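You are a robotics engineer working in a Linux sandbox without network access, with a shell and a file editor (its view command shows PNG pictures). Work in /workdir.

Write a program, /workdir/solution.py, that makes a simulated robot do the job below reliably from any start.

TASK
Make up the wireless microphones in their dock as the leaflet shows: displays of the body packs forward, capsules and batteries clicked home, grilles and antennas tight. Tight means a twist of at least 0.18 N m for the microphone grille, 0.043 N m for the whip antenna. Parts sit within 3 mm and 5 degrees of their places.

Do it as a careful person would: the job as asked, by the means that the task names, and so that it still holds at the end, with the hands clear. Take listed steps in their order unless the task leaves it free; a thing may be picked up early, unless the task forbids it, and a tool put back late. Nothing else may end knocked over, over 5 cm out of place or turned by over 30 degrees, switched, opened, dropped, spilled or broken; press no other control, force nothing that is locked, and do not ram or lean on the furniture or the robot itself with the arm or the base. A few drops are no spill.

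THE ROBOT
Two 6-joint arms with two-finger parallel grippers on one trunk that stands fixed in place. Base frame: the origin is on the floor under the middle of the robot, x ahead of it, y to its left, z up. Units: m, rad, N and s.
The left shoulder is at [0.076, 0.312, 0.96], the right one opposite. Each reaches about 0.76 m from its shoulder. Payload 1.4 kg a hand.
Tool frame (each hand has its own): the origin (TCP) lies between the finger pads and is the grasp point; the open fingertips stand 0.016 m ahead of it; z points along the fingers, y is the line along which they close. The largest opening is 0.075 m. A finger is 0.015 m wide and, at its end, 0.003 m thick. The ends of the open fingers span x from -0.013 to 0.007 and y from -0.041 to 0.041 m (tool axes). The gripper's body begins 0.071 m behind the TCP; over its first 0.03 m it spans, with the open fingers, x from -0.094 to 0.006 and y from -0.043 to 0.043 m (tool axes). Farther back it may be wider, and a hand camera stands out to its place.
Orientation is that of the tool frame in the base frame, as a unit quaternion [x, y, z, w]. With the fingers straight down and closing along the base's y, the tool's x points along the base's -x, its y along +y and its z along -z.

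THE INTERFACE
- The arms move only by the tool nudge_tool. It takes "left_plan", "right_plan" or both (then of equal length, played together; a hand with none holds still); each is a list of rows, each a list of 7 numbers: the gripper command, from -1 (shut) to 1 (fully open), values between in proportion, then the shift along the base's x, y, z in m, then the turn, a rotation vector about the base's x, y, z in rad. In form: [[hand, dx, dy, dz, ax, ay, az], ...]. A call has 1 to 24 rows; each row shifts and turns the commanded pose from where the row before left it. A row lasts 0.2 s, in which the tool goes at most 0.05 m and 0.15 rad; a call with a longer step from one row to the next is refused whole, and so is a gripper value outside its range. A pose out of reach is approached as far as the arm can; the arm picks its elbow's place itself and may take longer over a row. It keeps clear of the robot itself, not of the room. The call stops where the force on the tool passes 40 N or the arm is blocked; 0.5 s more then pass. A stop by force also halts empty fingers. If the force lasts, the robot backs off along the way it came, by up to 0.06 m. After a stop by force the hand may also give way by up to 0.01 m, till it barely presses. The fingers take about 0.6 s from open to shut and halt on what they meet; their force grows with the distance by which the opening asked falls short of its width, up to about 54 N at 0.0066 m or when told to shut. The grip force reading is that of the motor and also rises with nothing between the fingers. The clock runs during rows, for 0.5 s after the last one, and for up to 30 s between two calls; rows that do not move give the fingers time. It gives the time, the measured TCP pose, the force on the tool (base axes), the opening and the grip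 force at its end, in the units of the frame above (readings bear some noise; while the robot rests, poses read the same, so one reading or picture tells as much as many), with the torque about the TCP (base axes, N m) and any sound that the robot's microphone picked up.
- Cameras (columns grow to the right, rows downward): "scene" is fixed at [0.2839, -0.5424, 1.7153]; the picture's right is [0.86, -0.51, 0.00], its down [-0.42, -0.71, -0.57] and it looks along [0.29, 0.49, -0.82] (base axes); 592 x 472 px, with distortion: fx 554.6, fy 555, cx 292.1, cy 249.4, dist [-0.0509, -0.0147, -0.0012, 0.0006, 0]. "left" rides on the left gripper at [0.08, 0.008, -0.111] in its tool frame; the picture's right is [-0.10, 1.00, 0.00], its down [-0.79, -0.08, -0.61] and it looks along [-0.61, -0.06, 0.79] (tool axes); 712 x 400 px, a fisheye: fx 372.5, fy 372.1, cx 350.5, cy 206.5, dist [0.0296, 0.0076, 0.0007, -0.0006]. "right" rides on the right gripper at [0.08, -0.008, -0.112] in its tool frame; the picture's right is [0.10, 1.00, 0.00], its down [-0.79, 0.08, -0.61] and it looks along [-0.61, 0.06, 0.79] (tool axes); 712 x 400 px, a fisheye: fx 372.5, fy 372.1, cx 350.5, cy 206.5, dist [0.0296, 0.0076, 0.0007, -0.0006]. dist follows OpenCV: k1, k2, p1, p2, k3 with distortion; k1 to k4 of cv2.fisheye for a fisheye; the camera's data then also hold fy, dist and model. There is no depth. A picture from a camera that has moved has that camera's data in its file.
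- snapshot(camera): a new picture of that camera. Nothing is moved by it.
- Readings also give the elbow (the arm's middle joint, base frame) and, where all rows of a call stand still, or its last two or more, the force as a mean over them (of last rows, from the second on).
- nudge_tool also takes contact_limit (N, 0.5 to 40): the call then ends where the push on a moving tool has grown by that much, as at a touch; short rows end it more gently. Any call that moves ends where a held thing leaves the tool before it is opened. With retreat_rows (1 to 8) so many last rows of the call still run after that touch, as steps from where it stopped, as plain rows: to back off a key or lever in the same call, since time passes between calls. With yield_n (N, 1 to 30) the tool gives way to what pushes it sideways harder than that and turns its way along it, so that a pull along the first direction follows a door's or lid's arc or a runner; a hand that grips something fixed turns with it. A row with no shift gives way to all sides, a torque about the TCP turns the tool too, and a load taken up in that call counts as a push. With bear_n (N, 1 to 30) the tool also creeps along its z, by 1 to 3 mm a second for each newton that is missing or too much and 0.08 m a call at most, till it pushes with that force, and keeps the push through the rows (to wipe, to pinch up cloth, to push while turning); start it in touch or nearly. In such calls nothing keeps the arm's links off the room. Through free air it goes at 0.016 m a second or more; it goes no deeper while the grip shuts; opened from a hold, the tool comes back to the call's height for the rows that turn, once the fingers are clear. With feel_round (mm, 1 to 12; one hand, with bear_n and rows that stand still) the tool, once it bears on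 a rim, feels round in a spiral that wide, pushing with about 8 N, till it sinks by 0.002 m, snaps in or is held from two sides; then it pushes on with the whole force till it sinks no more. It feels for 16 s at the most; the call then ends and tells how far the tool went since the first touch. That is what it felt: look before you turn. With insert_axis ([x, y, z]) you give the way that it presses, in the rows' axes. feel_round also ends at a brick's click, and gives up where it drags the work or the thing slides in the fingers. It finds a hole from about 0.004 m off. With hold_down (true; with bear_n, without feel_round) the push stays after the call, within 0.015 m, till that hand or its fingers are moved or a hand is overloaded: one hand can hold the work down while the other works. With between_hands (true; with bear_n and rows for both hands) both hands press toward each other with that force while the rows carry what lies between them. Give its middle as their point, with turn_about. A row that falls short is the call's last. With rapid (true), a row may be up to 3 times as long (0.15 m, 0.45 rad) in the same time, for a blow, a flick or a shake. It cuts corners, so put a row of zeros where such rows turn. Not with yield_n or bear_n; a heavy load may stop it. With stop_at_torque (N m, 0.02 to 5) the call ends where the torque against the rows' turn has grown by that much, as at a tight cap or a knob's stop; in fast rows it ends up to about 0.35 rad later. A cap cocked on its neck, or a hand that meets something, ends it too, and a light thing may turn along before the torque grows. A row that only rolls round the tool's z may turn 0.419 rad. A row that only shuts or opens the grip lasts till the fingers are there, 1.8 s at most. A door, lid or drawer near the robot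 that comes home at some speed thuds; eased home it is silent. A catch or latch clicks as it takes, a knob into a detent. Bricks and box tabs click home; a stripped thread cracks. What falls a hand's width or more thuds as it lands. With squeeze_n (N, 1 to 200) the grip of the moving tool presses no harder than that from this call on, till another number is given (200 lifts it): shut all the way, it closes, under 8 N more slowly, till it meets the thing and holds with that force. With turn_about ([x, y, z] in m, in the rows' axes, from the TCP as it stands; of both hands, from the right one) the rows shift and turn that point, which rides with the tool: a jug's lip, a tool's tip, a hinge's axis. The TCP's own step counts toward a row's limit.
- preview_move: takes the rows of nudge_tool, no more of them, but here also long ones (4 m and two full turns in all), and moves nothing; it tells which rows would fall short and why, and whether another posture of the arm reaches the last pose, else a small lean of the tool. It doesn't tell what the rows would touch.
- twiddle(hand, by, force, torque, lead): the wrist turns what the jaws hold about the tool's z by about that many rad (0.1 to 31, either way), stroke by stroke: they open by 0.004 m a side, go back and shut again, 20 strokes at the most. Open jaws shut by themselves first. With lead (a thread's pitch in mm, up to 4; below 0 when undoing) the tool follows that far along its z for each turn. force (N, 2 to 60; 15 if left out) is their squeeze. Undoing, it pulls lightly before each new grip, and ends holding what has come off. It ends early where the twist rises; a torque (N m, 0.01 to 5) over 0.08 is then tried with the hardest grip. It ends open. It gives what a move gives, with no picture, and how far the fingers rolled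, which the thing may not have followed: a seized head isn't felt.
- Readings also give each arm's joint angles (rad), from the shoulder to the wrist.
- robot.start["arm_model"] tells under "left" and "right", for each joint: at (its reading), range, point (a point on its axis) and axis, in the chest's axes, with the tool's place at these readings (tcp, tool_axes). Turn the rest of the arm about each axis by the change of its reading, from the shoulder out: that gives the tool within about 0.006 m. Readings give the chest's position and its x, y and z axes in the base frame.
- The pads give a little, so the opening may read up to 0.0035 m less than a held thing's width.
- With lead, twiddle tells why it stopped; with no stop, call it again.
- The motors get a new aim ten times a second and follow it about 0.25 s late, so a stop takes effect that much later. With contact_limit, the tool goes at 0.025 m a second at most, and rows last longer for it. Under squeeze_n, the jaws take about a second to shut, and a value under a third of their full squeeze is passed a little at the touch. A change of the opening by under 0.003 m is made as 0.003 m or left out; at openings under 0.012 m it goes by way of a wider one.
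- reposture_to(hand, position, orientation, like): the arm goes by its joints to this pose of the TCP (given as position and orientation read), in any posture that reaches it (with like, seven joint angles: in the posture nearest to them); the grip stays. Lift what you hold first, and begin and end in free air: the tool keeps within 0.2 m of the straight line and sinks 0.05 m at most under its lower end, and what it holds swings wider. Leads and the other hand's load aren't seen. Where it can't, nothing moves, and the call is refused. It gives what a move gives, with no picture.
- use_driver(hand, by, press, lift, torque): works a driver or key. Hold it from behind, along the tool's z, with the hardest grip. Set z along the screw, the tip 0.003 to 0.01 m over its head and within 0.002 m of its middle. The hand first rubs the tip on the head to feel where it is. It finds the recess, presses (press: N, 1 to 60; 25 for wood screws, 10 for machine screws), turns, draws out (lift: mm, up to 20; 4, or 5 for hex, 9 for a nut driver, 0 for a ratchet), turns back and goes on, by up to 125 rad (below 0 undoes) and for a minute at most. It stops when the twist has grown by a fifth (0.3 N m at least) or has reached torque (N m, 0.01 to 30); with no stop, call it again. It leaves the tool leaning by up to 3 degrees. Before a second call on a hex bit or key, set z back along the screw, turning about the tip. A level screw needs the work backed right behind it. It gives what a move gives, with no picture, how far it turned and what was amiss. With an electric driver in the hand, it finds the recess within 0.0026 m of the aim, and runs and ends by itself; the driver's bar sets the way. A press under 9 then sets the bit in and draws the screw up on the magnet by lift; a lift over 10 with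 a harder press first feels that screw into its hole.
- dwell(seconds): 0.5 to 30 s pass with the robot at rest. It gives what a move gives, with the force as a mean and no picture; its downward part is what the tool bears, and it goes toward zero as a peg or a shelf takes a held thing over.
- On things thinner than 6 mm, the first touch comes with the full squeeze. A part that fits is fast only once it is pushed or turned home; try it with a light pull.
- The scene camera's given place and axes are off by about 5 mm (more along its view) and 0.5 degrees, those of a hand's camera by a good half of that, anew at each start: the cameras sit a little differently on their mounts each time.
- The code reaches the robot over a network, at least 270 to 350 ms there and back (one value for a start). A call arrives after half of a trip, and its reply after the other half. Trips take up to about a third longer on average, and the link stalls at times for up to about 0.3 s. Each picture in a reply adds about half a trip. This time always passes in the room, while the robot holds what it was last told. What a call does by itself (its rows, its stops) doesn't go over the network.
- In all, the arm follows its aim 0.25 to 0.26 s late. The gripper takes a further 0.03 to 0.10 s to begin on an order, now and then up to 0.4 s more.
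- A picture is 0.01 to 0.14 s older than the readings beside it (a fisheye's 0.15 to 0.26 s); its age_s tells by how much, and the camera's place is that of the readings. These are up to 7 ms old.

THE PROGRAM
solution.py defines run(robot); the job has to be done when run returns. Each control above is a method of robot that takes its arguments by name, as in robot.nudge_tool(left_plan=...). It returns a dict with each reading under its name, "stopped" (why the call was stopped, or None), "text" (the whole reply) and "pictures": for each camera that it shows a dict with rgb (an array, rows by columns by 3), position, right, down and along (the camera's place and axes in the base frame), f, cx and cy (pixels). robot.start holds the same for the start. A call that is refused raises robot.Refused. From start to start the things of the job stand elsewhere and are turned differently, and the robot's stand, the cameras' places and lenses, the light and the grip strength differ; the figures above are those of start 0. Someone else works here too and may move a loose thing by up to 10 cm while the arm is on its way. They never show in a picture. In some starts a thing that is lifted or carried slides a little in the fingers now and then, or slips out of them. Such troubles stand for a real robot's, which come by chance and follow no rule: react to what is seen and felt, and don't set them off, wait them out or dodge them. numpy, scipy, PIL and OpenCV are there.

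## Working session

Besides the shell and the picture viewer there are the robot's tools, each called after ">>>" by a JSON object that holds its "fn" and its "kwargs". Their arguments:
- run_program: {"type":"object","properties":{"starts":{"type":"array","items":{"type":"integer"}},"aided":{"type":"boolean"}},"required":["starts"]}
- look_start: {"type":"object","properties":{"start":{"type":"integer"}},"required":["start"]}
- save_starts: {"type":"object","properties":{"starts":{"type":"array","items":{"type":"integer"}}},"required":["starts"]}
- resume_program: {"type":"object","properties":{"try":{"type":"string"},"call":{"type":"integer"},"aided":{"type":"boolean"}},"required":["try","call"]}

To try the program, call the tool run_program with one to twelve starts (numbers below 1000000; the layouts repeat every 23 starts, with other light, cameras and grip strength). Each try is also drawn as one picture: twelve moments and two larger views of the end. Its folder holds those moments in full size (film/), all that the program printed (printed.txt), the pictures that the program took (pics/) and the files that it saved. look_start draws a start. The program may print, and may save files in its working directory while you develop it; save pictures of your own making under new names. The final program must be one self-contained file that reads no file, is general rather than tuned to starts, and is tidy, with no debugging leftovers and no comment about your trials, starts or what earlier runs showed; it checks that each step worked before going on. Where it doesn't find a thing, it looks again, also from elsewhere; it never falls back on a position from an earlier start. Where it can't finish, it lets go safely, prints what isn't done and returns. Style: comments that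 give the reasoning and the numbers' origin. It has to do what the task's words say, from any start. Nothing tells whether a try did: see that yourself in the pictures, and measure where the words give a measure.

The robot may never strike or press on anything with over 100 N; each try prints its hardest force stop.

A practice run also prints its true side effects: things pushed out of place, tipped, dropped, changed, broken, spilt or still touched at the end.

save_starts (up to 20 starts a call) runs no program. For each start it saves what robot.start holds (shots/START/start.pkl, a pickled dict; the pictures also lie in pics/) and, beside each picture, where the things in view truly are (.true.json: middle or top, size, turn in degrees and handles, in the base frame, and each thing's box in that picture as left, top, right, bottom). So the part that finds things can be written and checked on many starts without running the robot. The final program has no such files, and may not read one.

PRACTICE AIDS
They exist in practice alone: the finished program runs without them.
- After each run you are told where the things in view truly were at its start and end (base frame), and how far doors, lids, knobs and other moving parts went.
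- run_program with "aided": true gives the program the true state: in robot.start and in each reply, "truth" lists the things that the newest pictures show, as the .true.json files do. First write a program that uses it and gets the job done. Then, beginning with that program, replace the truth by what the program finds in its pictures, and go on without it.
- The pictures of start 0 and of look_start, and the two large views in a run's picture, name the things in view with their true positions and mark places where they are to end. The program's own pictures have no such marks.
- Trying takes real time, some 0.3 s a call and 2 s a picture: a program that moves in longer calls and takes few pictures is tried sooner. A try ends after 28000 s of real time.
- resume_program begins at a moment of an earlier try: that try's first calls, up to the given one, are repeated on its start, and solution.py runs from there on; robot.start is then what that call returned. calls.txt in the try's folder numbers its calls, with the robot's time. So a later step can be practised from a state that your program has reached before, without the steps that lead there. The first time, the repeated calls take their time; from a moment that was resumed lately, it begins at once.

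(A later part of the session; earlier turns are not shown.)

```bash
cd /workdir && grep -n "CH1 red ring" runs/052_start94/dbg.txt | head -3; awk '/== CH1 red ring/{f=1} f' runs/052_start94/dbg.txt | cut -c1-220 | head -120
```

```text
98:== CH1 red ring  t=322
149:CH1 red ring: the red ring is gone from its place
151:== CH1 red ring  t=494
== CH1 red ring  t=322
   look 55 [204] left 0.9s poor:dock 138/0.59, beige pack 18/0.11 
  drag red ring 7 0.08 [inf 1.4 1.1 1.2 1.1 1.2 1.1 1.1 1.1 1.1 1.1 1.3 1.4 3.8 inf inf]
  drag red ring 1 0.08 [3.8 inf]
  drag red ring 1 0.08 [inf inf]
  drag red ring 1 0.14 [inf]
  drag red ring 1 0.08 [inf inf]
  drag red ring 1 0.14 [inf]
  drag red ring 1 0.08 [inf inf]
  drag red ring 1 0.14 [inf]
  drag dock 3 0.04 [inf inf inf inf inf inf inf inf inf inf inf inf 8.8 inf inf inf inf inf inf inf inf inf inf inf inf inf inf inf inf inf]
  drag right tilt 40 roll 27 [71. 18. 24.] [-34.6  20.    0. ] dock(590 60 765 y-90 t0)
   look 56 [212] right 0.3s  
   look 57 [218] right 0.2s  
   draw 0 [0. 0. 3.] [-7.7  3.7  5.4] [12.5  5.7 -6. ] [ -0.8 -11.7  31.2]
   draw -0 [-1.4 -0.1  4.2] [-5.8  3.4  5.2] [ 9.2  2.4 -5.5] [ 0.1 -8.2 19.7]
   draw 1 [-2.5 -0.1  5.2] [-4.2  3.8  4.9] [ 3.9 -2.8 -6.4] [-0.9 -1.6 15.9]
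   draw 3 [-3.3 -0.1  6. ] [-2.8  4.8  4.3] [11.6  2.4 -6.4] [ 0.6  6.3 11.5]
   draw 6 [-3.9  0.1  6.6] [-1.6  5.9  4.9] [ 3.6 -3.5 -6.5] [-1.8 14.7  8.4]
   draw 10 [-4.4  0.3  7.2] [0.1 7.5 5. ] [ 4.9 -2.8 -7.9] [-3.6 20.7  1.9]
   draw 14 [-4.6  0.7  7.6] [1.3 8.9 4.8] [ 3.  -6.  -6.1] [-3.3 26.  -1.2]
   draw 19 [-4.7  1.2  7.9] [ 2.6 10.2  3.8] [12.4  1.1 -8.7] [-4.2 34.1 -5.3]
   draw 24 [-4.5  1.8  7.9] [ 3.2 11.3  4. ] [ 9.9 -0.6 -8.4] [-3.1 37.6 -6.7]
   draw 29 [-4.3  2.6  7.9] [ 4.7 12.3  4.6] [ -3.8 -12.7  -3.7] [-5.8 45.7 -9.7]
   draw 35 [-3.9  3.3  7.9] [ 5.4 13.   4.8] [ -8.7 -15.   -4.5] [ -9.5  45.9 -13.4]
   draw 41 [-3.5  4.2  7.8] [ 7.  12.9  4. ] [ 0.4 -9.4 -5.5] [-10.8  48.2 -19.3]
   draw 49 [-2.9  5.   7.6] [ 7.  13.8  3.1] [  0.1 -11.7  -4.4] [-11.   51.7 -16.6]
   thought [564.2  91.5 764. ]
   look 58 [244] scene 2.3s  ~dock
   look 59 [247] left 1.2s  
   now [555.5  77.7 763.7] dock(553 71 765 y-105 t0)
  drag red ring 2 0.08 [1.8 3.6 inf inf]
  drag right tilt 62 roll -69 [-2.3 -6.6  5.8] [-20.7 -77.3   0. ] red ri(718 11 748 y158 t0)
   look 60 [253] right 1.1s  
   look 61 [258] right 0.2s  
   draw 0 [-0.  -0.  -1.2] [-0.3 -2.7 -0. ] [ 6.1  2.3 -1.1] [ 3.6 -9.4 -1.7]
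   draw 5 [-0.  -0.2 -1.2] [ 0.9 -5.5 -0. ] [ 5.4  4.4 -0.9] [ 9.1 -3.1  7.8]
   draw 8 [ 0.  -0.6 -1.2] [ 0.4 -3.  -0. ] [ 5.8  3.4 -1.1] [ 6.6 -1.8  8.6]
   draw 13 [ 0.1 -0.8 -1.2] [-0.1 -2.9 -0. ] [ 5.3  3.1 -1.1] [ 4.7 -3.3  5.2]
   draw 19 [ 0.1 -1.1 -1.2] [-0.4 -1.7 -0. ] [ 6.2  3.9 -0.6] [ 1.8 -1.8  0.3]
   draw 25 [ 0.  -1.2 -1.2] [-0.1 -1.5 -0. ] [0.3 2.  1.3] [2.9 1.  3.1]
   draw 31 [ 0.  -1.3 -1.2] [-1.   0.3 -0. ] [ 5.3  3.2 -0.7] [ 0.2 -3.  -1.7]
   draw 39 [-0.  -1.3 -1.2] [-2.8  3.4 -0. ] [ 7.4  2.4 -2.5] [ -3.8  -8.9 -12.6]
   draw 50 [-0.3 -1.  -1.2] [-2.6  2.6 -0. ] [ 6.1  3.7 -2.6] [ -4.7  -9.4 -15.2]
   draw 60 [-0.4 -0.8 -1.2] [-1.5  4.3  0. ] [ 5.9  2.  -1.3] [ -5.8   0.5 -11.6]
   draw 72 [-0.6 -0.5 -1.2] [ 1.1 -1.4  0. ] [ 6.4  2.3 -2.3] [-0.2  1.9 -3.5]
   draw 79 [-0.5 -0.6 -1.2] [ 2.1 -2.3  0. ] [ 5.6  4.1 -2.1] [1.4 7.4 2.7]
   draw 85 [-0.3 -0.8 -1.2] [ 1.6 -1.8  0. ] [ 5.   2.7 -2. ] [1.2 9.  5. ]
   draw 92 [-0.2 -0.9 -1.2] [ 1.1 -0.1  0. ] [ 6.8  1.8 -2.8] [-0.6  4.8  0.7]
   thought [698.1 -76.3 747.9]
   look 62 [287] right 1.5s poor:beige pack 14/0.43 -red ring ~antenna
CH1 red ring: the red ring is gone from its place
   look 63 [290] scene 1.0s  +red ring
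== CH1 red ring  t=494
   look 64 [293] right 1.3s  -red ring
CH1 red ring: the red ring is gone from its place
   look 65 [296] scene 0.9s  +red ring
== CH1 red ring  t=510
   look 66 [299] right 0.9s  -red ring
CH1 red ring: the red ring is gone from its place
   look 67 [302] scene 0.6s  +red ring
== CH1 red ring  t=527
   look 68 [305] right 1.2s  -red ring
CH1 red ring: the red ring is gone from its place
   look 69 [308] scene 0.9s  +red ring
== CH1 red ring  t=544
   look 70 [311] right 1.1s  -red ring
CH1 red ring: the red ring is gone from its place
   look 71 [314] scene 0.7s  +red ring
== CH1 red ring  t=560
   look 72 [317] right 1.4s  -red ring
CH1 red ring: the red ring is gone from its place
   look 73 [320] scene 0.9s  +red ring
== CH1 red ring  t=575
   look 74 [323] right 1.2s  -red ring
CH1 red ring: the red ring is gone from its place
   look 75 [326] scene 0.6s  +red ring
== CH1 red ring  t=591
   look 76 [329] right 1.4s  -red ring
CH1 red ring: the red ring is gone from its place
   look 77 [332] scene 0.8s  +red ring
chi2 percentiles [ 7.9 22.5 28.3 29.4 47. ]
moves 0.00-0.03: n=27 rms [1.2 0.8 1.9] max [2.4 1.5 3.7]
moves 0.03-0.30: n=24 rms [1.4 0.9 1.7] max [3.8 2.2 4.3]
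moves 0.30-9.00: n=57 rms [1.6 1.4 2. ] max [4.5 3.6 5. ]
left [[  0.1   1.2  -1.5   0.4   2.   -2.6]
 [  0.   -5.9   1.5 -31.5 -25.8   2.8]
 [  3.1   4.4   4.5   2.7   2.9   5. ]
 [  0.   20.3  11.1   3.3  19.6  -0.2]]
right [[ -0.1   1.7  -0.9   4.7  -0.4   0.5]
 [  0.   -4.6 -21.1  14.7 -12.9  -0.5]
 [  2.6   2.7   5.1   1.5   4.1   3.3]
 [  0.   21.6   6.6  32.   11.7   0.2]]
```

```bash
cd /workdir && export OPENBLAS_NUM_THREADS=1 PYTHONPATH=$PYTHONPATH:dev && python3 dev/ovs.py 052_start94 2 1 - 60 61 62 64
```

```text
(no output)
```

View /workdir/view/a.png

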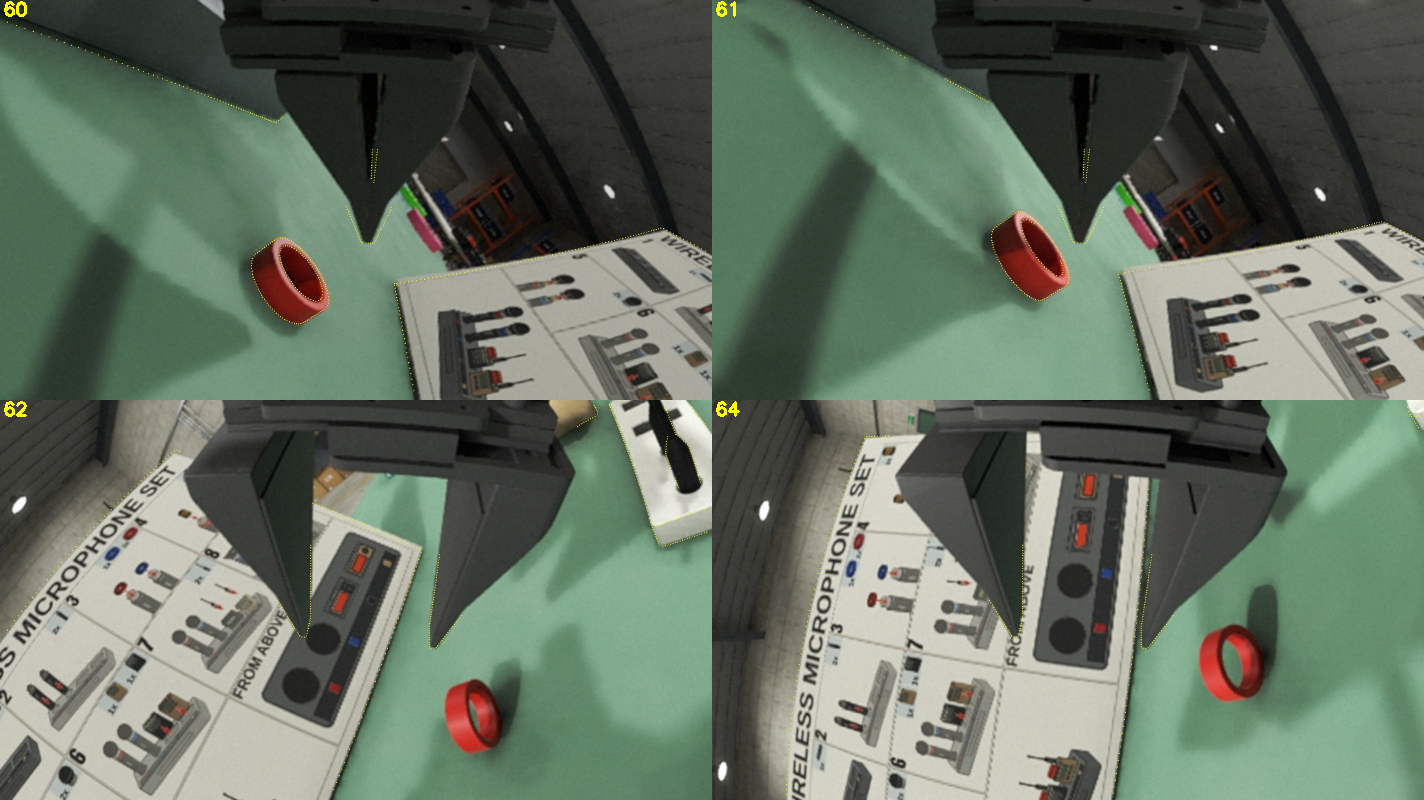

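```bash
cd /workdir && sed -n 95,222p src/b_shapes.py
```

```text
    return brick(xs, ys, (z - 0.05, z + 0.05), colour, flat=True, **options)


def skin(solids, spacing):
    """Points spread over the solids; `spacing` gives their distance at each place."""
    rng = np.random.default_rng(0)
    triangles = np.vstack([s.triangles for s in solids if not s.flat])
    area = np.linalg.norm(np.cross(triangles[:, 1] - triangles[:, 0], triangles[:, 2] - triangles[:, 0]), axis=1)
    picked = triangles[rng.choice(len(area), 3000, p=area / area.sum())]
    edges = np.vstack([s.ends[s.sharp] for s in solids if not s.flat])
    along = np.linspace(0.1, 0.9, 9)[:, None, None]
    pool = np.vstack([triangles.reshape(-1, 3), (edges[:, 0] * along + edges[:, 1] * (1 - along)).reshape(-1, 3),
                      np.einsum('nk,nkd->nd', rng.dirichlet(np.ones(3), len(picked)), picked)])
    points = []
    while len(pool):
        points.append(pool[0])
        pool = pool[np.linalg.norm(pool - pool[0], axis=1) > spacing(pool[0])]
    return np.array(points)


class Shape:
    """A `mottled` shape shows many other colours besides those of its solids."""

    def __init__(self, name, solids, mottled=False):
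        self.name, self.solids, self.mottled = name, solids, mottled
        low = np.min([s.centre - s.half for s in solids], 0)
        high = np.max([s.centre + s.half for s in solids], 0)
        self.centre, self.size = (low + high) / 2, high - low
        self.radius = max(np.linalg.norm(s.centre - self.centre) + s.radius for s in solids)
        self.skin = skin(solids, lambda p: max(6 * MM, self.radius / 8))

    def distance(self, points):
        return np.min([s.distance(points) for s in self.solids if not s.flat], 0)


# Sizes and colours are measured from close pictures of the parts. Each part's frame has its origin in
# the middle of its foot and z up its length, as it stands when assembled.
TABLE_Z = 0.742
TABLE_COLOUR = np.array([130.0, 165.0, 139.0])
GOLD, HOLE, BLACK = (165, 140, 58), (42, 43, 45), (38, 39, 36)
SOCKETS, POCKETS, DOCK_TOP = ((-122, 8), (-46, 8)), ((30, 8), (112, 8)), 46

# The label strip lies along the dock's -y side; its coloured squares tell the channels apart. The lit
# walls of the holes blur their rims, so these count for little.
DOCK = Shape('dock', [block(161.8, 49.6, 10, 0, DOCK_TOP, (166, 171, 175), creases=True),
                      patch((-152, 152), (-45.3, -21.5), DOCK_TOP, (75, 75, 77))]
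             + [spot(16, DOCK_TOP, HOLE, at=at, trust=0.2) for at in SOCKETS]
             + [patch((x - 33.5, x + 33.5), (y - 12.5, y + 16.4), DOCK_TOP, HOLE, trust=0.2) for x, y in POCKETS]
             + [patch((x + 9.2, x + 21.5), (-40.5, -26.3), DOCK_TOP + 0.1, colour)
                for x, colour in ((-122, (195, 72, 67)), (-46, (70, 118, 195)), (112, (212, 197, 169)))])
HOLDER = Shape('holder', [block(84.3, 28.2, 4, 0, 15.7, (208, 208, 203), creases=True)], mottled=True)
HANDLE = Shape('handle', [lathe([(14.3, 0), (14.9, 0.6), (17.1, 135)], (70, 73, 73)),
                          lathe([(12.5, 135), (12.5, 154), (11, 156)], (155, 160, 155)), tube(4.6, 156, 163, GOLD)])
RED_RING = Shape('red ring', [tube(17.7, 0, 11.8, (205, 75, 62)), spot(13.5, 11.8, (90, 80, 62), trust=0.5, vague=True)])
BLUE_RING = Shape('blue ring', [tube(17.7, 0, 11.8, (68, 118, 200)), spot(13.5, 11.8, (58, 85, 95), trust=0.5, vague=True)])
CAPSULE = Shape('capsule', [lathe([(9.6, 0), (10.3, 0.7), (10.3, 7.8)], (50, 53, 49)),
                            lathe([(10.2, 7.8), (10.2, 24.3), (8.9, 26)], GOLD), spot(8.4, 26, (125, 130, 110), trust=0.5, vague=True)])
GRILLE = Shape('grille', [lathe([(17.5, 13), (20.6, 17), (23, 23), (23.6, 31), (23.1, 39), (21, 46), (15.3, 52), (4, 56)],
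                                (62, 65, 69), rounding=(7, 16)), tube(17.3, 0, 13, (82, 102, 87), trust=0.3, vague=True)])
ANTENNA = Shape('antenna', [lathe([(6.55, 8), (6.55, 35), (2.7, 44)], BLACK, tapered=True),
                            tube(2, 44, 84, BLACK, vague=True), tube(2.8, 84, 90, BLACK, vague=True),
                            tube(6.4, 0, 8, (140, 155, 148), trust=0.4, vague=True)])
BATTERY = Shape('battery', [block(18.1, 7.1, 2, 0, 48.4, (215, 215, 211)), block(18.1, 7.1, 2, 48.4, 61.6, (230, 108, 70))])


def body_pack(name, colour, rim):
    """The display is on the -y face and the belt clip on the +y face. The display's black `rim` shows only on a pale pack."""
    body = [loop(32 - bevel, 12 - bevel, 4.2 - bevel, z, steps=3) for bevel, z in ((0.6, 0), (0, 0.6), (0, 80.8), (1.2, 82))]
    return Shape(name, [Solid(np.vstack(body), colour, (4.2, 0)), tube(2.8, 82, 88.4, GOLD, at=(22, 0)),
                        patch((-27.5, 9.5), (-7.2, 7.2), 82, np.multiply(colour, 0.4)),
                        brick((-21.3 - rim, 21.3 + rim), (-12.1, -12), (57.4 - rim, 74.4 + rim), (122, 138, 108), flat=True),
                        brick((-11.1, 11.1), (12, 15.5), (2, 69), (110, 132, 116), trust=0.5, vague=True)])


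BLACK_PACK, BEIGE_PACK = body_pack('black pack', (50, 56, 52), 0), body_pack('beige pack', (192, 174, 128), 1.5)

# The gripper, in the tool frame. A finger's y counts from its pad.
HAND_COLOUR = (38, 38, 38)


def finger(sign):
    def section(z, back, inner, outer):
        return [(x, sign * y, z) for x in (6.5, back) for y in (inner, outer)]
    tip, kink = section(16.5, -3.5, 0, 2.5), section(-8, -22.5, 1, 8)
    root = section(-49, -54, 4.4, 25) + section(-60, -62, 4.8, 25)
    slide = brick((-94, 5), (0, sign * 25), (-72, -60), HAND_COLOUR, trust=0)
    return Shape('finger', [Solid(tip + kink, HAND_COLOUR), Solid(kink + root, HAND_COLOUR, trust=0), slide])


FINGERS = [finger(-1), finger(1)]
PALM = Shape('palm', [brick((-94, 6), (-45, 45), (-101, -60), HAND_COLOUR, trust=0)])
FINGER_SKINS = [skin(f.solids, lambda p: 4 * MM + 0.14 * np.linalg.norm(p)) for f in FINGERS]
PALM_SKIN = skin(PALM.solids, lambda p: 18 * MM)


def lying(height_mm, rise=0.0, spin=0.0):
    """A part on its side with its top along x and its axis so high at its foot."""
    return shift(0, 0, height_mm * MM) @ rot_y(np.pi / 2 - rise) @ rot_z(spin)


def upside_down(shape):
    return shift(0, 0, shape.size[2]) @ rot_x(np.pi)


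# How each part may safely be put down (the handle's taper lifts its top a little), and how else it may
# come to lie when it falls.
UPRIGHT = np.eye(4)
RESTS = {HANDLE: [lying(15, 2 / 135)], CAPSULE: [lying(10), UPRIGHT], ANTENNA: [lying(6.4)],
         BATTERY: [lying(7, 0, np.pi / 2), UPRIGHT]}
FALLEN_PACK = [lying(12, 0, np.pi / 2), lying(15.7, 0, -np.pi / 2), lying(32), lying(32, 0, np.pi)]
FALLS = {CAPSULE: [upside_down(CAPSULE)], GRILLE: [lying(17, 0.2)], BLACK_PACK: FALLEN_PACK, BEIGE_PACK: FALLEN_PACK,
         BATTERY: [upside_down(BATTERY), lying(18.1)]}
ROUND = (HANDLE, RED_RING, BLUE_RING, CAPSULE, GRILLE, ANTENNA)
ANTENNA_HOLES = shift(np.array([-62, -22, 22, 62]) * MM, 0, 4 * MM)  # in the holder, whichever way round it is


def same_pose(shape, A, B, within):
    """Whether two poses of a shape are about the same, but for its symmetry."""
    across = angle_between(A[:3, 0], B[:3, 0])
    across = 0 if shape in ROUND else min(across, np.pi - across) if shape in (BATTERY, HOLDER) else across
    return (np.linalg.norm(place(A, shape.centre) - place(B, shape.centre)) < within
            and max(across, angle_between(A[:3, 2], B[:3, 2])) < 25 * DEG)


def resting(shape, rest, xy, heading):
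    """The pose of a part that rests in this way with its middle over a point of the table."""
    middle, xy = place(rest, shape.centre), np.asarray(xy)
    return shift(xy[..., 0], xy[..., 1], TABLE_Z) @ rot_z(heading) @ shift(-middle[0], -middle[1], 0) @ rest
```

```bash
cd /workdir && cat src/f_plan.py; grep -n "rests" src/*.py
```

```text
# ----------------------------------------------------------------------------
# Choosing grasps. A part goes to its seat in one grasp if some grasp fits both
# where it lies and where it belongs; else it is put down on the way, turned or
# nearer the other arm, and taken anew.
# ----------------------------------------------------------------------------
# Right by the robot's shelf the hand has to lean backward, and 37 degrees is as far as the table lets it.
TILTS = np.r_[-165:0:15, 0:30:10, 30:80:5, 80:130:10, 135:181:15, -127, -53, -37, 127] * DEG
APPROACH_GAP, RELEASE_GAP = 16 * MM, 8 * MM  # opening beyond the part's width
BACK_OFF = 60 * MM
NO = np.inf


class Grasps:
    """Tool poses in a part's frame, each with the width of the part there and a cost."""

    def __init__(self, rows):
        self.T, self.width, self.cost = (np.array(column) for column in zip(*rows))


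def family(azimuths, width, heights, contacts, turn=UPRIGHT):
    """Grasps, in degrees and mm, whose jaws close square to the part's length while the tool tilts from it by any of TILTS.

    A height is (how far up the part, cost); a contact is (x, z, cost), the spot on the pads that takes it.
    A `turn` of the whole family makes the jaws close on the part's ends instead.
    """
    return [(shift(0, 0, height * MM) @ turn @ leaning(azimuth * DEG, tilt) @ shift(-x * MM, 0, -z * MM), width * MM, dear + shallow)
            for azimuth in azimuths for height, dear in heights for x, z, shallow in contacts for tilt in TILTS]


def grasps_of(*families):
    return Grasps([row for arguments in families for row in family(*arguments)])


DEEP, SHALLOW, TIP, VERY_TIP = (0, 2, 0.0), (1.5, 8, 0.3), (2, 11.5, 0.7), (2.5, 13.3, 1.2)
PACK_GRASPS = grasps_of(((90, 270), 64, ((62, 0.3), (72, 0.5)), (DEEP, SHALLOW)),
                        ((0, 180), 32, ((58, 0.0), (70, 0.1)), (DEEP,)))
RING_GRASPS = grasps_of(((0,), 35, ((6.5, 0), (8, 0.3), (9.5, 0.8)), (TIP,)))
GRASPS = {
    HANDLE: grasps_of(((0,), 33, ((75, 0.1), (95, 0.0), (115, 0.3)), (DEEP, SHALLOW))),
    RED_RING: RING_GRASPS, BLUE_RING: RING_GRASPS,
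    CAPSULE: grasps_of(((0,), 20, ((15, 0), (18, 0.3), (21, 1.0)), (DEEP, SHALLOW, TIP)),
                       ((0, 180), 26, ((13, 0.5),), (TIP,), rot_z(np.pi / 2) @ rot_x(np.pi / 2))),
    GRILLE: grasps_of(((0,), 47, ((31, 0),), (DEEP, SHALLOW))),
    BLACK_PACK: PACK_GRASPS, BEIGE_PACK: PACK_GRASPS,
    ANTENNA: grasps_of(((0,), 12.8, ((22, 0), (28, 0.2)), (DEEP, SHALLOW, TIP, VERY_TIP))),
    BATTERY: grasps_of(((90, 270), 36, ((31, 0), (52, 0)), (SHALLOW, TIP, VERY_TIP)),
                       ((0, 180), 14, ((52, 0),), (SHALLOW,)),
                       ((0, 180), 61.6, ((30.8, 0.5),), (TIP, VERY_TIP, (4, 15, 2.0)), rot_x(np.pi / 2))),
}

# Shut fingers press with the front edge of their tips; these poses hover 4 mm over a part's top.
FINGER_EDGE, PRESS_HOVER = np.array([6.5, 0, 16.5]) * MM, 4 * MM
PRESSES = {shape: grasps_of((azimuths, 0, (((shape.size[2] + PRESS_HOVER) / MM, 0),), ((*FINGER_EDGE[::2] / MM, 0),)))
           for shape, azimuths in ((CAPSULE, (0,)), (BATTERY, range(0, 180, 15)))}


def alike(shape, T):
    """The poses that can't be told from T, as far as jaws that close level can use them."""
    if shape is BATTERY:
        return T @ rot_z(np.array([0, np.pi]))
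    if shape not in ROUND:
        return T[None]
    if abs(T[2, 2]) > 0.9:
        return T @ rot_z(np.arange(0, 360, 10) * DEG)
    return T @ rot_z(np.arctan2(T[2, 1], T[2, 0]) + np.array([0, np.pi]))


def strain(q):
    """The cost of a posture: joints near their ends, an elbow nearly straight, a wrist bent far sideways."""
    room = joint_room(q)
    cost = 2.5 * np.exp(-np.maximum(room, 0) / 0.12) + 0.8 * np.exp(-np.maximum(q[..., 2] - ELBOW_BEND, 0) / 0.3)
    return np.where((room > 0.05) & (q[..., 2] > ELBOW_BEND + 0.12), cost + 0.35 * q[..., 4] ** 2, NO)


def toll_for(thing, T):
    """The cost of putting a thing down in a pose. A battery that stands on its end tips easily."""
    return 1.2 + 2.5 * (thing.shape is BATTERY and T[2, 2] > 0.9)


def hardest_push(side, q, point):
    """The robot calls its arm blocked when a wrist joint gives way by 0.45 rad, which takes 4.5 N m."""
    return 4.2 / np.maximum(np.abs(levers(side, q, point)[..., 3:]).max(-1), 0.01)


class Station:
    """A pose of a part with the cost of each arm, equivalent pose and grasp there.

    Reach is cheap to reckon and done at once; room is looked at only when a plan wants the station.
    The hand has to be able to back off, to `lift` the part and to open by `gap`; with `swing`, to turn
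    it clockwise by so many steps of 10 degrees; with `pushing`, it should be able to bear down hard.
    `skews` are the angles, seen from above, by which the jaws may be out of square with the part.
    """

    def __init__(self, world, thing, T, lift=0.03, gap=APPROACH_GAP, grasps=None, toll=0.0, swing=0, pushing=False, skews=(0,)):
        self.world, self.thing, self.T, self.lift, self.gap, self.swing = world, thing, T, lift, gap, swing
        self.grasps, self.checked, self.skewed = grasps or GRASPS[thing.shape], False, any(skews)
        middle, poses = shift(place(T, thing.shape.centre)), alike(thing.shape, T)
        self.poses = np.concatenate([middle @ rot_z(skew) @ inverse(middle) @ poses for skew in skews[:len(skews) if len(poses) < 3 else 1]])
        self.opening = np.minimum(self.grasps.width + gap, WIDEST)
        tools = self.poses[:, None] @ self.grasps.T
        stops = np.array([tools, tools @ shift(0, 0, -BACK_OFF), shift(0, 0, lift) @ tools, tools @ shift(0, 0, -BACK_OFF / 2)])
        # The jaws have to close level and come from above or from the side.
        usable = (np.abs(tools[..., 2, 1]) < 0.3) & (tools[..., 2, 2] < 0.2)
        self.q = np.zeros((2, 4) + usable.shape + (6,))
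        self.cost = np.full((2,) + usable.shape, NO)
        for a, arm in enumerate(world.arms):
            q = arm.joints(stops[:, usable])
            self.q[a][:, usable] = q
            weak = np.maximum(28 - hardest_push(arm.side, q[0], FINGER_EDGE), 0) if pushing else 0
            self.cost[a][usable] = strain(q).max(0) + toll + 0.3 * weak

    def check(self):
        if self.checked:
            return self
        for a, arm in enumerate(self.world.arms):
            for stop, where in enumerate((self.T, self.T, None, self.T)):
                v, g = np.nonzero(np.isfinite(self.cost[a]))
                for part in (slice(k, k + 200) for k in range(0, len(v), 200)):
                    room = self.world.room(arm, self.q[a, stop, v[part], g[part]], self.opening[g[part]],
                                           instead={self.thing: where}, low=True, partner=(arm.partner.home, WIDEST))
                    self.cost[a, v[part], g[part]] += np.where(
                        room > 0.5 * MM, (3, 2, 1, 0)[stop] * np.exp(-np.abs(room) / (3.5 * MM)), NO)
        self.cost = np.max([np.roll(self.cost, steps, 1) for steps in range(self.swing + 1)], 0)
        self.checked = True
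        return self

    def best(self):
        return self.cost.min(1)

    def pose_for(self, a, g):
        return self.poses[self.cost[a, :, g].argmin()]


def plan_legs(start, goal, stops):
    """The cheapest chain of (arm index, grasp index, from, to) between two stations, or None."""
    start.check()
    goal.check()
    grasp_cost = start.grasps.cost
    while True:
        via = np.array([stop.best() for stop in stops]).reshape((len(stops),) + start.best().shape)
        # holding[n][arm, grasp]: the cost of having the part in that grasp after putting it down n times
        holding, came = [start.best() + grasp_cost], []
        for _ in range(3 if stops else 0):
            arriving = (holding[-1] + via).reshape(len(stops), -1)
            leaving = arriving.min(1)[:, None, None] + via + grasp_cost
            came.append((leaving.argmin(0), arriving.argmin(1)))
            holding.append(leaving.min(0))
        totals = np.array(holding) + goal.best()
        if not np.isfinite(totals.min()):
            return None
        n, a, g = np.unravel_index(totals.argmin(), totals.shape)
        legs, to = [], goal
        for stop_for, grasp_for in reversed(came[:n]):
            s = stop_for[a, g]
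            legs.insert(0, (a, g, stops[s], to))
            to, (a, g) = stops[s], np.unravel_index(grasp_for[s], via.shape[1:])
        legs.insert(0, (a, g, start, to))
        unchecked = [leg[3] for leg in legs if not leg[3].checked]
        if not unchecked:
            return legs
        for stop in unchecked:
            stop.check()


# Screwing. Straight down, the hands reach hardly any seat, so a hand takes the part from the side and
# swings round it, stroke by stroke.
SWING_STEP = 5 * DEG
SWING_GAP = 12 * MM
TURNING = {GRILLE: GRASPS[GRILLE], ANTENNA: grasps_of(((0,), 12.8, ((22, 0),), (DEEP, SHALLOW)))}


def widest_swing(world, arm, thing, leant):
    """The best (cost, grasp, lowest heading, highest heading, heading to come and go by). Wide swings need few strokes.

    The hand has to be able to go along when the part gives way by `leant`.
    """
    grasps = TURNING[thing.shape]
    tools = thing.T @ rot_z(np.arange(0, 2 * np.pi - 1e-6, SWING_STEP))[:, None] @ grasps.T
    q = arm.joints(np.array([tools, tools @ shift(0, 0, -BACK_OFF)]))
    cost = np.where((tools[..., 2, 2] < 0.2) & (tools[..., 2, 0] < 0.1), strain(q) + grasps.cost, NO)
    cost[0, joint_room(arm.joints(leant @ tools)) < 0.03] = NO
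    where = np.nonzero(np.isfinite(cost))
    for part in (tuple(w[k:k + 200] for w in where) for k in range(0, len(where[0]), 200)):
        room = world.room(arm, q[part], grasps.width[0] + SWING_GAP, partner=(arm.partner.home, WIDEST))
        cost[part] += np.where(room > 2.5 * MM, 2 * np.exp(-np.abs(room) / (5 * MM)), NO)
    at, away = cost
    best, worst, entry = (NO,), at, away
    for steps in range(1, 21):
        worst, entry = np.maximum(worst, np.roll(at, -steps, 0)), np.minimum(entry, np.roll(away, -steps, 0))
        total = worst + 0.3 * entry + 30 / steps
        k, g = np.unravel_index(total.argmin(), total.shape)
        if steps >= 5 and total[k, g] < best[0]:
            door = np.roll(away[:, g], -k)[:steps + 1].argmin()
            best = (total[k, g], g, *((k + np.array([0, steps, door])) * SWING_STEP))
    return best
src/b_shapes.py:220:    """The pose of a part that rests in this way with its middle over a point of the table."""
src/c_vision2.py:163:        """The best poses, at up to six places, of a thing that rests in this way.
src/e_sight.py:266:        rests = RESTS.get(shape, [UPRIGHT]) + FALLS.get(shape, []) * (thing.fell or shape is BATTERY)
src/e_sight.py:267:        guesses = [(1.0 if rest is rests[0] else 0.8, T, None) for rest in rests if thing.fell or shape is not ANTENNA
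```

```bash
cd /workdir && sed -n 175,394p src/e_sight.py
```

```text
        twists = [(t.rates() - seeing) @ vectors * np.sqrt(np.maximum(values, 0)) for t in things]
        middles = np.array([t.middle for t in things])
        ways, sizes, modes = np.linalg.svd(np.vstack(view.rates(middles) @ twists), full_matrices=False)
        doubt = np.median(np.linalg.norm((ways * sizes).reshape(len(things), -1), axis=1))  # pixels
        if doubt < 7:
            return True
        self.hide_robot(canvas, camera)
        dabs = [[a[0] for a in canvas.dabs(t.shape, t.T[None], 60)[:3]] + [swatches(t.shape)[3][:60]] for t in things]
        points, area, distance, tints = map(np.concatenate, zip(*dabs))
        pixels, owner = view.project(points), np.repeat(np.arange(len(things)), 60)
        shifts = view.rates(points) @ (twists @ modes[:6].T)[owner]
        area *= render(view.eye, unit(points - view.eye), [(t.shape, t.T) for t in things])[2] == owner
        # Small things pin a picture as well as large ones do.
        area /= np.sqrt(np.bincount(owner, area) + 50)[owner]
        mottled = np.array([t.shape.mottled for t in things])[owner]
        tries, best = self.rng.normal(size=(1500, shifts.shape[2])), None
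        for step in (0.5, 0.3, 0.15, 0.08, 0.04):
            at, in_picture = canvas.under(pixels + np.einsum('ndk,tk->tnd', shifts, tries))
            shown = area * in_picture * (distance < canvas.depth[at])
            gains = shown * canvas.gain(at, misfit(canvas.tints[at], tints), mottled)
            order = np.argsort(0.5 * np.sum(tries ** 2, 1) - gains.sum(1))
            best, gains, shown = tries[order[0]], gains[order[0]], shown[order[0]]
            tries = np.vstack([best, np.repeat(tries[order[:20]], 25, 0) + step * self.rng.normal(size=(500, len(best)))])
        matched = np.bincount(owner, gains) > 0.3 * np.bincount(owner, area) + 0.1
        print('   register %.0f of %.0f, %d of %d, doubt %.0f' % (gains.sum(), shown.sum(), matched.sum(), len(things), doubt))  # DEV
        if gains.sum() < max(0.4 * shown.sum(), 1.6 * doubt):
            return doubt < 14
        pixels = view.project(middles) + (ways[:, :6] * sizes[:6] @ best).reshape(-1, 2)
        for k in np.nonzero(matched)[0]:
            self.pin(view, camera, things[k], pixels[k], 3 + 0.1 * things[k].shape.radius / view.grain(middles[k]))
        return True

    def screens(self, view, frames):
        """All the other bodies that may hide these frames."""
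        screens = [(t.shape, t.T) for t in self.things if t not in frames and self.in_view(view, t)] + [(TRUNK, np.eye(4))]
        for arm in self.arms:
            screens += arm.bodies()[:1] if self.fingers[arm][0] in frames else arm.bodies()
        return screens

    def fit(self, view, camera, frames):
        """Fit the estimate to the picture's edges.

        A thing that fits poorly may have been nudged or caught on a wrong edge, so it gets a second try with
        more play. Whatever still isn't where it should be is left out, and the rest fitted again.
        """
        estimate, seen, retried = self.estimate, {}, False
        start, screens = estimate.x.copy(), self.screens(view, frames)
        while frames:
            cov, length, agreed = fit_edges(view, camera, frames, screens)
            seen.update(zip(frames, zip(length, agreed)))
            poor = [f for f in frames if isinstance(f, Thing) and seen[f][0] > 15 and seen[f][1] < 0.6]
            wrong = [f for f in frames if seen[f][0] > 0 and seen[f][1] < 0.45]
            if not wrong and (retried or not poor):
                estimate.cov = cov
                break
            estimate.x = start.copy()
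            if poor and not retried:
                for thing in poor:
                    thing.shake(2.5)
            else:
                screens += [(f.shape, f.T) for f in wrong]
                frames = [f for f in frames if f not in wrong]
            retried = True
        view.T = camera.T
        return seen

    def chart(self, canvas):
        """Note the cells of the table that show its colour."""
        at, in_picture = canvas.under(canvas.view.project(CELLS))
        green = (in_picture & (canvas.table[at] < 4)).astype(np.uint8)
        self.searched |= cv2.morphologyEx(green, cv2.MORPH_OPEN, np.ones((3, 3))) > 0
        self.bare |= self.searched

    def hide_robot(self, canvas, camera):
        if canvas.depth.min() > 0:
            for arm in self.arms:
                own = arm.camera is camera
                hand = [canvas.covered(*body)[0] for body in arm.bodies()]
                links = [canvas.within(centre, radius + 0.01) for centre, radius in zip(*arm.balls())]
                canvas.blank(np.concatenate(hand + links[11 * own:]), 8)
            canvas.blank(canvas.covered(TRUNK, np.eye(4))[0], 6)

    def guesses(self, canvas, thing, outline):
        """Likely poses of a thing, as (odds, pose, parent). One that isn't lost is sought only round its place."""
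        shape, near = thing.shape, np.inf if thing in self.lost else thing.shape.radius

        def allowed(xy):
            reached = reach_to(xy) < REACH + 2 * shape.radius
            return reached & inside(outline, xy, -0.05) & (np.linalg.norm(xy - thing.middle[:2], axis=1) < near)

        # Antennas come in their holder, and only batteries come on any of their faces.
        rests = RESTS.get(shape, [UPRIGHT]) + FALLS.get(shape, []) * (thing.fell or shape is BATTERY)
        guesses = [(1.0 if rest is rests[0] else 0.8, T, None) for rest in rests if thing.fell or shape is not ANTENNA
                   for T in canvas.search(shape, rest, allowed, self.rng)]
        for holder in self.all(HOLDER) if shape is ANTENNA else []:
            holes = holder.T @ ANTENNA_HOLES
            guesses += [(1.5, T, holder) for T in holes[allowed(holes[:, :2, 3])]]
        return guesses

    def offers(self, canvas, thing, guesses):
        """The guesses that the colours bear out, with their evidence."""
        shape, offers = thing.shape, []
        ratings = canvas.rate(shape, np.reshape([T for _, T, _ in guesses], (-1, 4, 4)))
        for (odds, T, parent), rating in zip(guesses, map(Rating._make, zip(*ratings))):
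            # Much of the tall leaflet stands against the floor, where nothing can be told.
            if (rating.shown > (0.25 if shape is LEAFLET else 0.5) and rating.match > (0.45 if shape.mottled else 0.6)
                    and rating.evidence > max(0.2 * rating.size, 10)):
                offers.append((odds * rating.evidence, odds, T, parent))
        return sorted(offers, key=lambda offer: -offer[0])

    def polish(self, canvas, thing, offers):
        """Of these offers, turned and slid, the one whose edges and colours agree best: (pose, parent) or None.

        The pose that the thing has had so far competes too, and has to be clearly beaten.
        """
        shape, screens, trials = thing.shape, self.screens(canvas.view, [thing]), []

        def attempt(odds, T, parent):
            play = spread_of(0.4, 0.7) if parent else RESTING * 4 + np.array([1, 1, 0, 0, 0, 0]) * 0.02 * shape.radius
            T, _, agreed = fit_alone(canvas.view, shape, T, play, screens)
            trials.append((odds * agreed * canvas.rate(shape, T[None]).evidence[0], odds, T, parent, agreed))

        for _, odds, T, parent in offers:
            middle = place(T, shape.centre)
            upright = shape in ROUND and T[2, 2] ** 2 > 0.9
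            for angle in [0] if upright else [0, np.pi] + [k * np.pi + a for k in (0, 1) for a in (-0.4, 0.4)] * (shape not in ROUND):
                attempt(odds, shift(middle) @ rot_z(angle) @ shift(-middle) @ T, parent)
        if thing in self.things:
            attempt(1.1 * offers[0][1], thing.T, thing.parent)
        # Long edges agree however far a thing is slid along them.
        _, odds, T, parent, _ = max(trials, key=lambda trial: trial[0])
        if shape in (DOCK, HOLDER, HANDLE):
            for step in (-0.3, -0.17, -0.08, 0.08, 0.17, 0.3):
                attempt(odds, shift(step * shape.radius * unit(T[:3, shape.size.argmax()] * [1, 1, 0])) @ T, parent)
        return next(((T, parent) for _, _, T, parent, agreed in sorted(trials, key=lambda trial: -trial[0])
                     if agreed > 0.55 and canvas.stands_free(shape, T) > 0.7), None)

    def retrace(self, arm, thing, play, share):
        """Seek, in the last picture, a thing that has slid in its seat or in the hand by more than edges can bridge.

        `play` is the spread of such a slide. The `share` of its edges found so far has to be clearly beaten.
        Gives that share afterwards.
        """
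        view, shape, parent = self.view, thing.shape, thing.parent
        about = shift(place(thing.local, shape.centre) if thing.pivot is None else thing.pivot)
        poses = np.array([parent.T @ about @ small_move(d) @ inverse(about) @ thing.local
                          for d in play * self.rng.uniform(-2, 2, (600, 6))])
        canvas, screens, trials = Canvas(view), self.screens(view, [thing]), []
        for body in screens:
            at, depth = canvas.covered(*body)
            canvas.depth.flat[at] = depth
        evidence, pixels = canvas.rate(shape, poses, 150).evidence, view.project(place(poses, shape.skin[::10]))
        while len(trials) < 10 and evidence.max() > -np.inf:
            best = evidence.argmax()
            trials.append(fit_alone(view, shape, poses[best], spread_of(1.0, 1.0), screens))
            evidence[np.abs(pixels - pixels[best]).max((1, 2)) < 6] = -np.inf
        T, length, agreed = max(trials, key=lambda trial: trial[2] * np.sqrt(trial[1]))
        print('   retrace', thing.name, '%.2f -> %.2f' % (share, agreed), gap(inverse(parent.T) @ T, thing.local) * 1e3)  # DEV
        if length < 8 or agreed < max(share + 0.18, 0.6):
            return share
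        slide = gap(inverse(parent.T) @ T, thing.origin) * (play > 0)
        thing.rest_on(parent, moved(thing.origin, slide), thing.freedom, thing.pivot)
        thing.loosen(0.2 * thing.slide, thing.pivot)
        return self.fit(view, arm.camera, [t for t in self.things if self.in_view(view, t)] + self.fingers[arm])[thing][1]

    def find(self, canvas, camera, doubted, seen):
        """Look for lost and doubted things. Gives those that got a new pose.

        The thing with most evidence goes first and takes its pixels from the others.
        """
        view, outline, found = canvas.view, CELLS[self.bare][:, :2], []
        self.hide_robot(canvas, camera)
        canvas.keep_to(outline)
        for thing in self.things:
            if thing not in doubted:
                canvas.paint(thing.shape, thing.T)
        for thing in list(doubted):
            rating = canvas.rate(thing.shape, thing.T[None])
            if rating.shown > 0.5 and (rating.bare > 0.5 or (rating.shown > 0.85 and seen[thing][1] < 0.4)):
                doubted.remove(thing)
                self.forget(thing)
            # A part of a long thing would fit as well farther along it.
            elif rating.shown < (0.85 if thing.shape is DOCK or (thing.shape in LARGE and seen[thing][1] > 0.6) else 0.5):
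                doubted.remove(thing)
                canvas.paint(thing.shape, thing.T)
                if rating.bare > 0.12 and rating.size > 1000:
                    print('   bare', thing.name, rating)  # DEV
                    thing.grain = np.inf
        for large in (True, False):
            sought = {t: self.guesses(canvas, t, outline) for t in doubted + self.lost if (t.shape in LARGE) == large}
            while sought := {t: guesses for t, guesses in sought.items() if guesses}:
                offers = {t: self.offers(canvas, t, guesses) for t, guesses in sought.items()}
                thing = max(offers, key=lambda t: offers[t][0][0] if offers[t] else 0)
                if not offers[thing]:
                    break
                best = [offer for offer in offers[thing][:3] if offer[0] > 0.7 * offers[thing][0][0]]
                result = self.polish(canvas, thing, best)
                if result is None:
                    sought[thing] = [guess for guess in sought[thing] if not any(guess[1] is offer[2] for offer in best)]
                    continue
                if not (thing in doubted and seen[thing][1] > 0.6
                        and same_pose(thing.shape, result[0], thing.T, MM + 2 * view.grain(thing.middle))):
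                    self.settle(view, camera, thing, *result)
                    found.append(thing)
                whole = thing.shape not in LARGE or canvas.rate(thing.shape, thing.T[None]).shown > 0.85
                thing.grain = view.grain(thing.middle) if whole and steep(view, thing) else np.inf
                canvas.paint(thing.shape, thing.T)
                del sought[thing]
        return found

    def settle(self, view, camera, thing, T, parent):
        if thing in self.lost:
            self.lost.remove(thing)
            self.things.append(thing)
        if parent:
            thing.rest_on(parent, inverse(parent.T) @ T, spread_of(0.4, 0.7), np.zeros(3))
        else:
            thing.rest_on(None, T, RESTING)
            thing.loosen(spread_of((200, 200, 0), (0, 0, 3)))
            self.pin(view, camera, thing, view.project(thing.middle), 1.5)
```

```bash
cd /workdir && sed -n 120,194p src/c_vision2.py
```

```text
        self.misfit[self.grown(at, 2) & ((shape is not HOLDER) | (self.tints[..., 2] > 4.4))] = 0

    def blank(self, at, margin):
        """Leave out pixels that the robot may hide."""
        self.depth[self.grown(at, margin)] = 0

    def keep_to(self, outline):
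        """Leave out what lies beyond the table, given points (x, y) that outline it."""
        on_level = self.view.on_level(self.rays(slice(None)), TABLE_Z)[:, :2]
        self.depth.flat[~inside(outline, on_level, -0.01)] = 0

    def gain(self, at, own, mottled=False):
        """The evidence in each pixel for a thing that has this misfit there. For a mottled one, any strange pixel counts."""
        so_far = self.misfit[at]
        return np.maximum((so_far - own) / UNEXPLAINED, np.where(so_far < UNEXPLAINED, -0.8, 0.6 * mottled - 0.3))

    def dabs(self, shape, poses, count):
        """For a stack of poses: the swatches' places, the area in pixels that each shows, their distances and tints.

        Faces seen at a slant count for less than their area, since blur mixes them with their surroundings.
        """
        points, normals, areas, tints = (a[:count] for a in swatches(shape))
        points, normals = place(poses, points), normals @ poses[:, :3, :3].swapaxes(1, 2)
        sight = self.view.eye - points
        distance, facing = np.sqrt(np.einsum('pnd,pnd->pn', sight, sight)), np.einsum('pnd,pnd->pn', normals, sight)
        return points, np.maximum(facing, 0) ** 2 * areas / count * self.view.focal.prod() / distance ** 4, distance, tints

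    def rate(self, shape, poses, count=400):
        points, area, distance, tints = self.dabs(shape, poses, count)
        at, in_picture = self.under(self.view.project(points))
        shown = area * (in_picture & (distance < self.depth[at]))
        own, table, size = misfit(self.tints[at], tints), self.table[at], shown.sum(1) + 1e-6
        return Rating(np.sum(shown * self.gain(at, own, shape.mottled), 1), size, size / (area.sum(1) + 1e-5),
                      np.sum(shown * (own < np.minimum(table, UNEXPLAINED)), 1) / size,
                      np.sum(shown * (table < np.minimum(own, 4)), 1) / size)

    def stands_free(self, shape, T):
        """The share of a body's surroundings that is accounted for: it is low where the body is part of a larger one."""
        at = self.covered(shape, T)[0]
        around = self.grown(at, 5) & ~self.grown(at, 2)
        return np.mean(np.where(self.depth[around] == 0, 0.5, self.misfit[around] < UNEXPLAINED)) if around.any() else 0

    def search(self, shape, rest, allowed, rng):
        """The best poses, at up to six places, of a thing that rests in this way.

        Random poses are put where pixels have the thing's colours; the best at each place breeds, ever more finely.
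        """
        coarse = (slice(None, None, 2),) * 2
        hues, shares = np.unique(swatches(shape)[3], axis=0, return_counts=True)
        hopeful = np.any([self.gain(coarse, misfit(self.tints[coarse], hue)) > 0.3 for hue in hues[shares > 0.15 * shares.sum()]], 0)
        rows, columns = np.nonzero(hopeful & (self.depth[coarse] > 0))
        xy = self.view.on_level(self.view.rays(2 * np.c_[columns, rows]), TABLE_Z + place(rest, shape.centre)[2])[:, :2]
        xy = xy[allowed(xy)]
        if not len(xy):
            return np.zeros((0, 4, 4))
        # One seed for each cell of the table, so that small patches get as many tries as large ones.
        xy = xy[np.unique(np.rint(xy / (0.15 * shape.radius)), axis=0, return_index=True)[1]]
        count = min(20 * len(xy), 3000)
        tries = np.c_[xy[rng.integers(len(xy), size=count)], rng.uniform(0, 2 * np.pi, count)]

        def evidence(tries, swatch_count):
            poses = resting(shape, rest, tries[..., :2], tries[..., 2]).reshape(-1, 4, 4)
            return self.rate(shape, poses, swatch_count).evidence.reshape(tries.shape[:-1])

        first, best = evidence(tries, 60), []
        while len(best) < 6 and first.max() > 0:
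            best.append(tries[first.argmax()])
            first[np.linalg.norm(tries[:, :2] - best[-1][:2], axis=1) < 0.6 * shape.radius] = 0
        best = np.reshape(best, (-1, 3))
        for swatch_count, step in ((80, 0.8), (80, 0.5), (120, 0.3), (200, 0.16), (200, 0.09), (400, 0.05)):
            young = best[:, None] + step * np.array([0.3 * shape.radius, 0.3 * shape.radius, 0.7]) * rng.normal(size=(50, 3))
            young[:, 0] = young[:, 1] = best
            young[:, 1::4, 2] += np.pi
            best = young[np.arange(len(best)), evidence(young, swatch_count).argmax(1)]
        return resting(shape, rest, best[:, :2], best[:, 2])
```

```bash
cd /workdir && export OPENBLAS_NUM_THREADS=1 PYTHONPATH=$PYTHONPATH:dev && sed -n 78,96p src/b_shapes.py && python3 - <<'EOF'
from ed import edit, between
edit('src/h_making_way.py',
("""# A way to take hold of a thing for sliding it: `hitch` is the point of the thing that follows the hand.
Hold = namedtuple('Hold', 'cost arm tool width hitch')
""", """# A way to take hold of a thing for sliding it: `hitch` is the point of the thing that follows the hand, if that
# moves at an angle to the fingers that is within `angles`.
Hold = namedtuple('Hold', 'cost arm tool width hitch angles')
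"""),
('''"""Sets of (tool poses, costs, width, hitch) in''', '''"""Sets of (tool poses, costs, width, hitch, angles) in'''),
("thickness * MM, wall[:3, 3]\n", "thickness * MM, wall[:3, 3], (0, 180)\n"),
("""            for tools, cost, width, hitch in pinches""", """            for tools, cost, width, hitch, angles in pinches"""),
("width, tuple(hitch)))", "width, tuple(hitch), angles))"),
("""            # A solid thing follows the fingertips only when they draw it toward the wrist.
            if thing.shape not in HOLLOWS and angle_between(-pull, hold.tool[:3, 2] * [1, 1, 0]) > 20 * DEG:
""", """            if not hold.angles[0] <= angle_between(pull, hold.tool[:3, 2] * [1, 1, 0]) / DEG <= hold.angles[1]:
"""),
("""            thing.grain = np.inf
            thing.shake(10)
""", """            thing.grain, thing.fell = np.inf, True
            thing.shake(10)
"""))
between('src/h_making_way.py', 'def hooks(thing, arm):', 'class Mover(Fitter):', '''def hooks(thing, arm):
    """Likewise for the shut fingertips behind a thing or on its top, which draw it toward the wrist.

    From inside a ring they can only push it: drawn by its near rim, it rears up. Rolled on its side, the hand
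    keeps its camera off the table and so reaches farther than for a grasp.
    """
    hitch = np.r_[thing.middle[:2], place(thing.T, thing.shape.skin)[:, 2].max()]
    behind = (np.r_[15 if thing.shape in RINGS else -9:70:6], np.r_[-5, 4, 6, 9, 15], (160, 180))
    for beyonds, depths, angles in [behind] + [(np.r_[0, 7], np.r_[4, 6, 9], (0, 65))] * (thing.shape in RINGS):
        tilt, roll, beyond, depth = (a.ravel() for a in np.meshgrid(
            np.r_[0:50:15, 50:74:3] * DEG, np.r_[-90, -60, 0, 60, 90] * DEG, beyonds * MM, depths * MM))
        for heading in np.arctan2(*(hitch - BASE[arm.side])[1::-1]) + np.arange(-60, 61, 20) * DEG:
            tools = shift(hitch) @ rot_z(heading) @ shift(beyond, 0, -depth) @ leaning(0, tilt) @ rot_z(roll) @ shift(-FINGERTIP)
            yield tools, tilt + 20 * np.abs(beyond) - 200 * depth, 0.0, hitch, angles


''')
edit('src/h_making_way.py', ("dict.fromkeys((RED_RING, BLUE_RING), [tube", "dict.fromkeys(RINGS, [tube"))
edit('src/b_shapes.py',
("""CAPSULE = Shape('capsule'""", """RINGS = (RED_RING, BLUE_RING)
CAPSULE = Shape('capsule'"""),
("""         BATTERY: [upside_down(BATTERY), lying(18.1)]}
ROUND = (HANDLE, RED_RING, BLUE_RING, CAPSULE""", """         BATTERY: [upside_down(BATTERY), lying(18.1)], **dict.fromkeys(RINGS, [lying(17.7)])}
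ROUND = (HANDLE, *RINGS, CAPSULE"""))
edit('src/i_job.py', ("pair((RED_RING, BLUE_RING), handles", "pair(RINGS, handles"))
edit('src/f_plan.py',
("""    return T @ rot_z(np.arctan2(T[2, 1], T[2, 0]) + np.array([0, np.pi]))
""", """    poses = T @ rot_z(np.arctan2(T[2, 1], T[2, 0]) + np.array([0, np.pi]))
    return np.concatenate([poses, poses @ upside_down(shape)]) if shape in RINGS else poses
"""),
("if len(poses) < 3 else 1]])", "if len(poses) < 5 else 1]])"))
EOF
grep -n "class Mover" -B3 src/h_making_way.py; dev/build.sh dev/full.py && python3 dev/lint.py && timeout 500 python3 dev/dry.py -v 2 | grep -n "drag\|==\|ring" | head -40 | cut -c1-200
```

```text
    return lathe([(radius, z0), (radius, z1)], colour, **options)


def block(half_x, half_y, corner, z0, z1, colour, **options):
    corners = [loop(half_x, half_y, corner, z, steps=3) for z in (z0, z1)]
    return Solid(np.vstack(corners), colour, (corner, 0), **options)


def brick(xs, ys, zs, colour, **options):
    return Solid([(x, y, z) for x in xs for y in ys for z in zs], colour, **options)


def spot(radius, z, colour, **options):
    return tube(radius, z - 0.05, z + 0.05, colour, flat=True, **options)


def patch(xs, ys, z, colour, **options):
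    return brick(xs, ys, (z - 0.05, z + 0.05), colour, flat=True, **options)

53-            yield tools, tilt + 20 * np.abs(beyond) - 200 * depth, 0.0, hitch, angles
54-
55-
56:class Mover(Fitter):
1:== CH1 handle  t=0
6:== CH2 handle  t=84
11:== CH1 red ring  t=174
12:  drag red ring 17 0.08 [inf inf 1.2 1.1 1.1 1.1 1.1 1.1 1.1 1.1 1.2 1.5]
13:  drag red ring 3 0.08 []
14:  drag red ring 3 0.14 []
15:  drag red ring 3 0.08 []
16:  drag red ring 3 0.14 []
17:  drag red ring 5 0.08 []
18:  drag red ring 5 0.14 []
19:  drag red ring 3 0.08 []
20:  drag red ring 3 0.14 []
21:  drag red ring 5 0.08 []
22:  drag red ring 5 0.14 []
23:  drag red ring 3 0.08 []
24:  drag red ring 3 0.14 []
25:  drag red ring 5 0.08 []
26:  drag red ring 5 0.14 []
27:  drag red ring 2 0.08 []
28:  drag red ring 2 0.14 []
29:  drag red ring 4 0.08 []
30:  drag red ring 4 0.14 []
31:  drag red ring 2 0.08 []
32:  drag red ring 2 0.14 []
33:  drag red ring 3 0.08 []
34:  drag red ring 3 0.14 []
35:  drag red ring 2 0.08 []
36:  drag red ring 2 0.14 []
37:  drag dock 3 0.04 [inf inf inf inf inf inf inf inf inf inf inf inf inf inf inf inf inf inf inf inf inf inf inf inf inf inf inf inf inf inf]
38:  drag red ring 4 0.08 [3.8]
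39:  drag red ring 6 0.08 []
40:  drag red ring 6 0.14 []
41:  drag red ring 8 0.08 []
42:  drag red ring 8 0.14 []
43:  drag red ring 8 0.08 []
44:  drag red ring 8 0.14 []
45:  drag dock 3 0.07 [inf inf inf 8.8 inf inf inf]
46:  drag left tilt 40 roll -24 [71. 18. 24.] [-18.1  67.6   0. ] -
60:  drag red ring 6 0.08 []
61:  drag red ring 6 0.14 []
```

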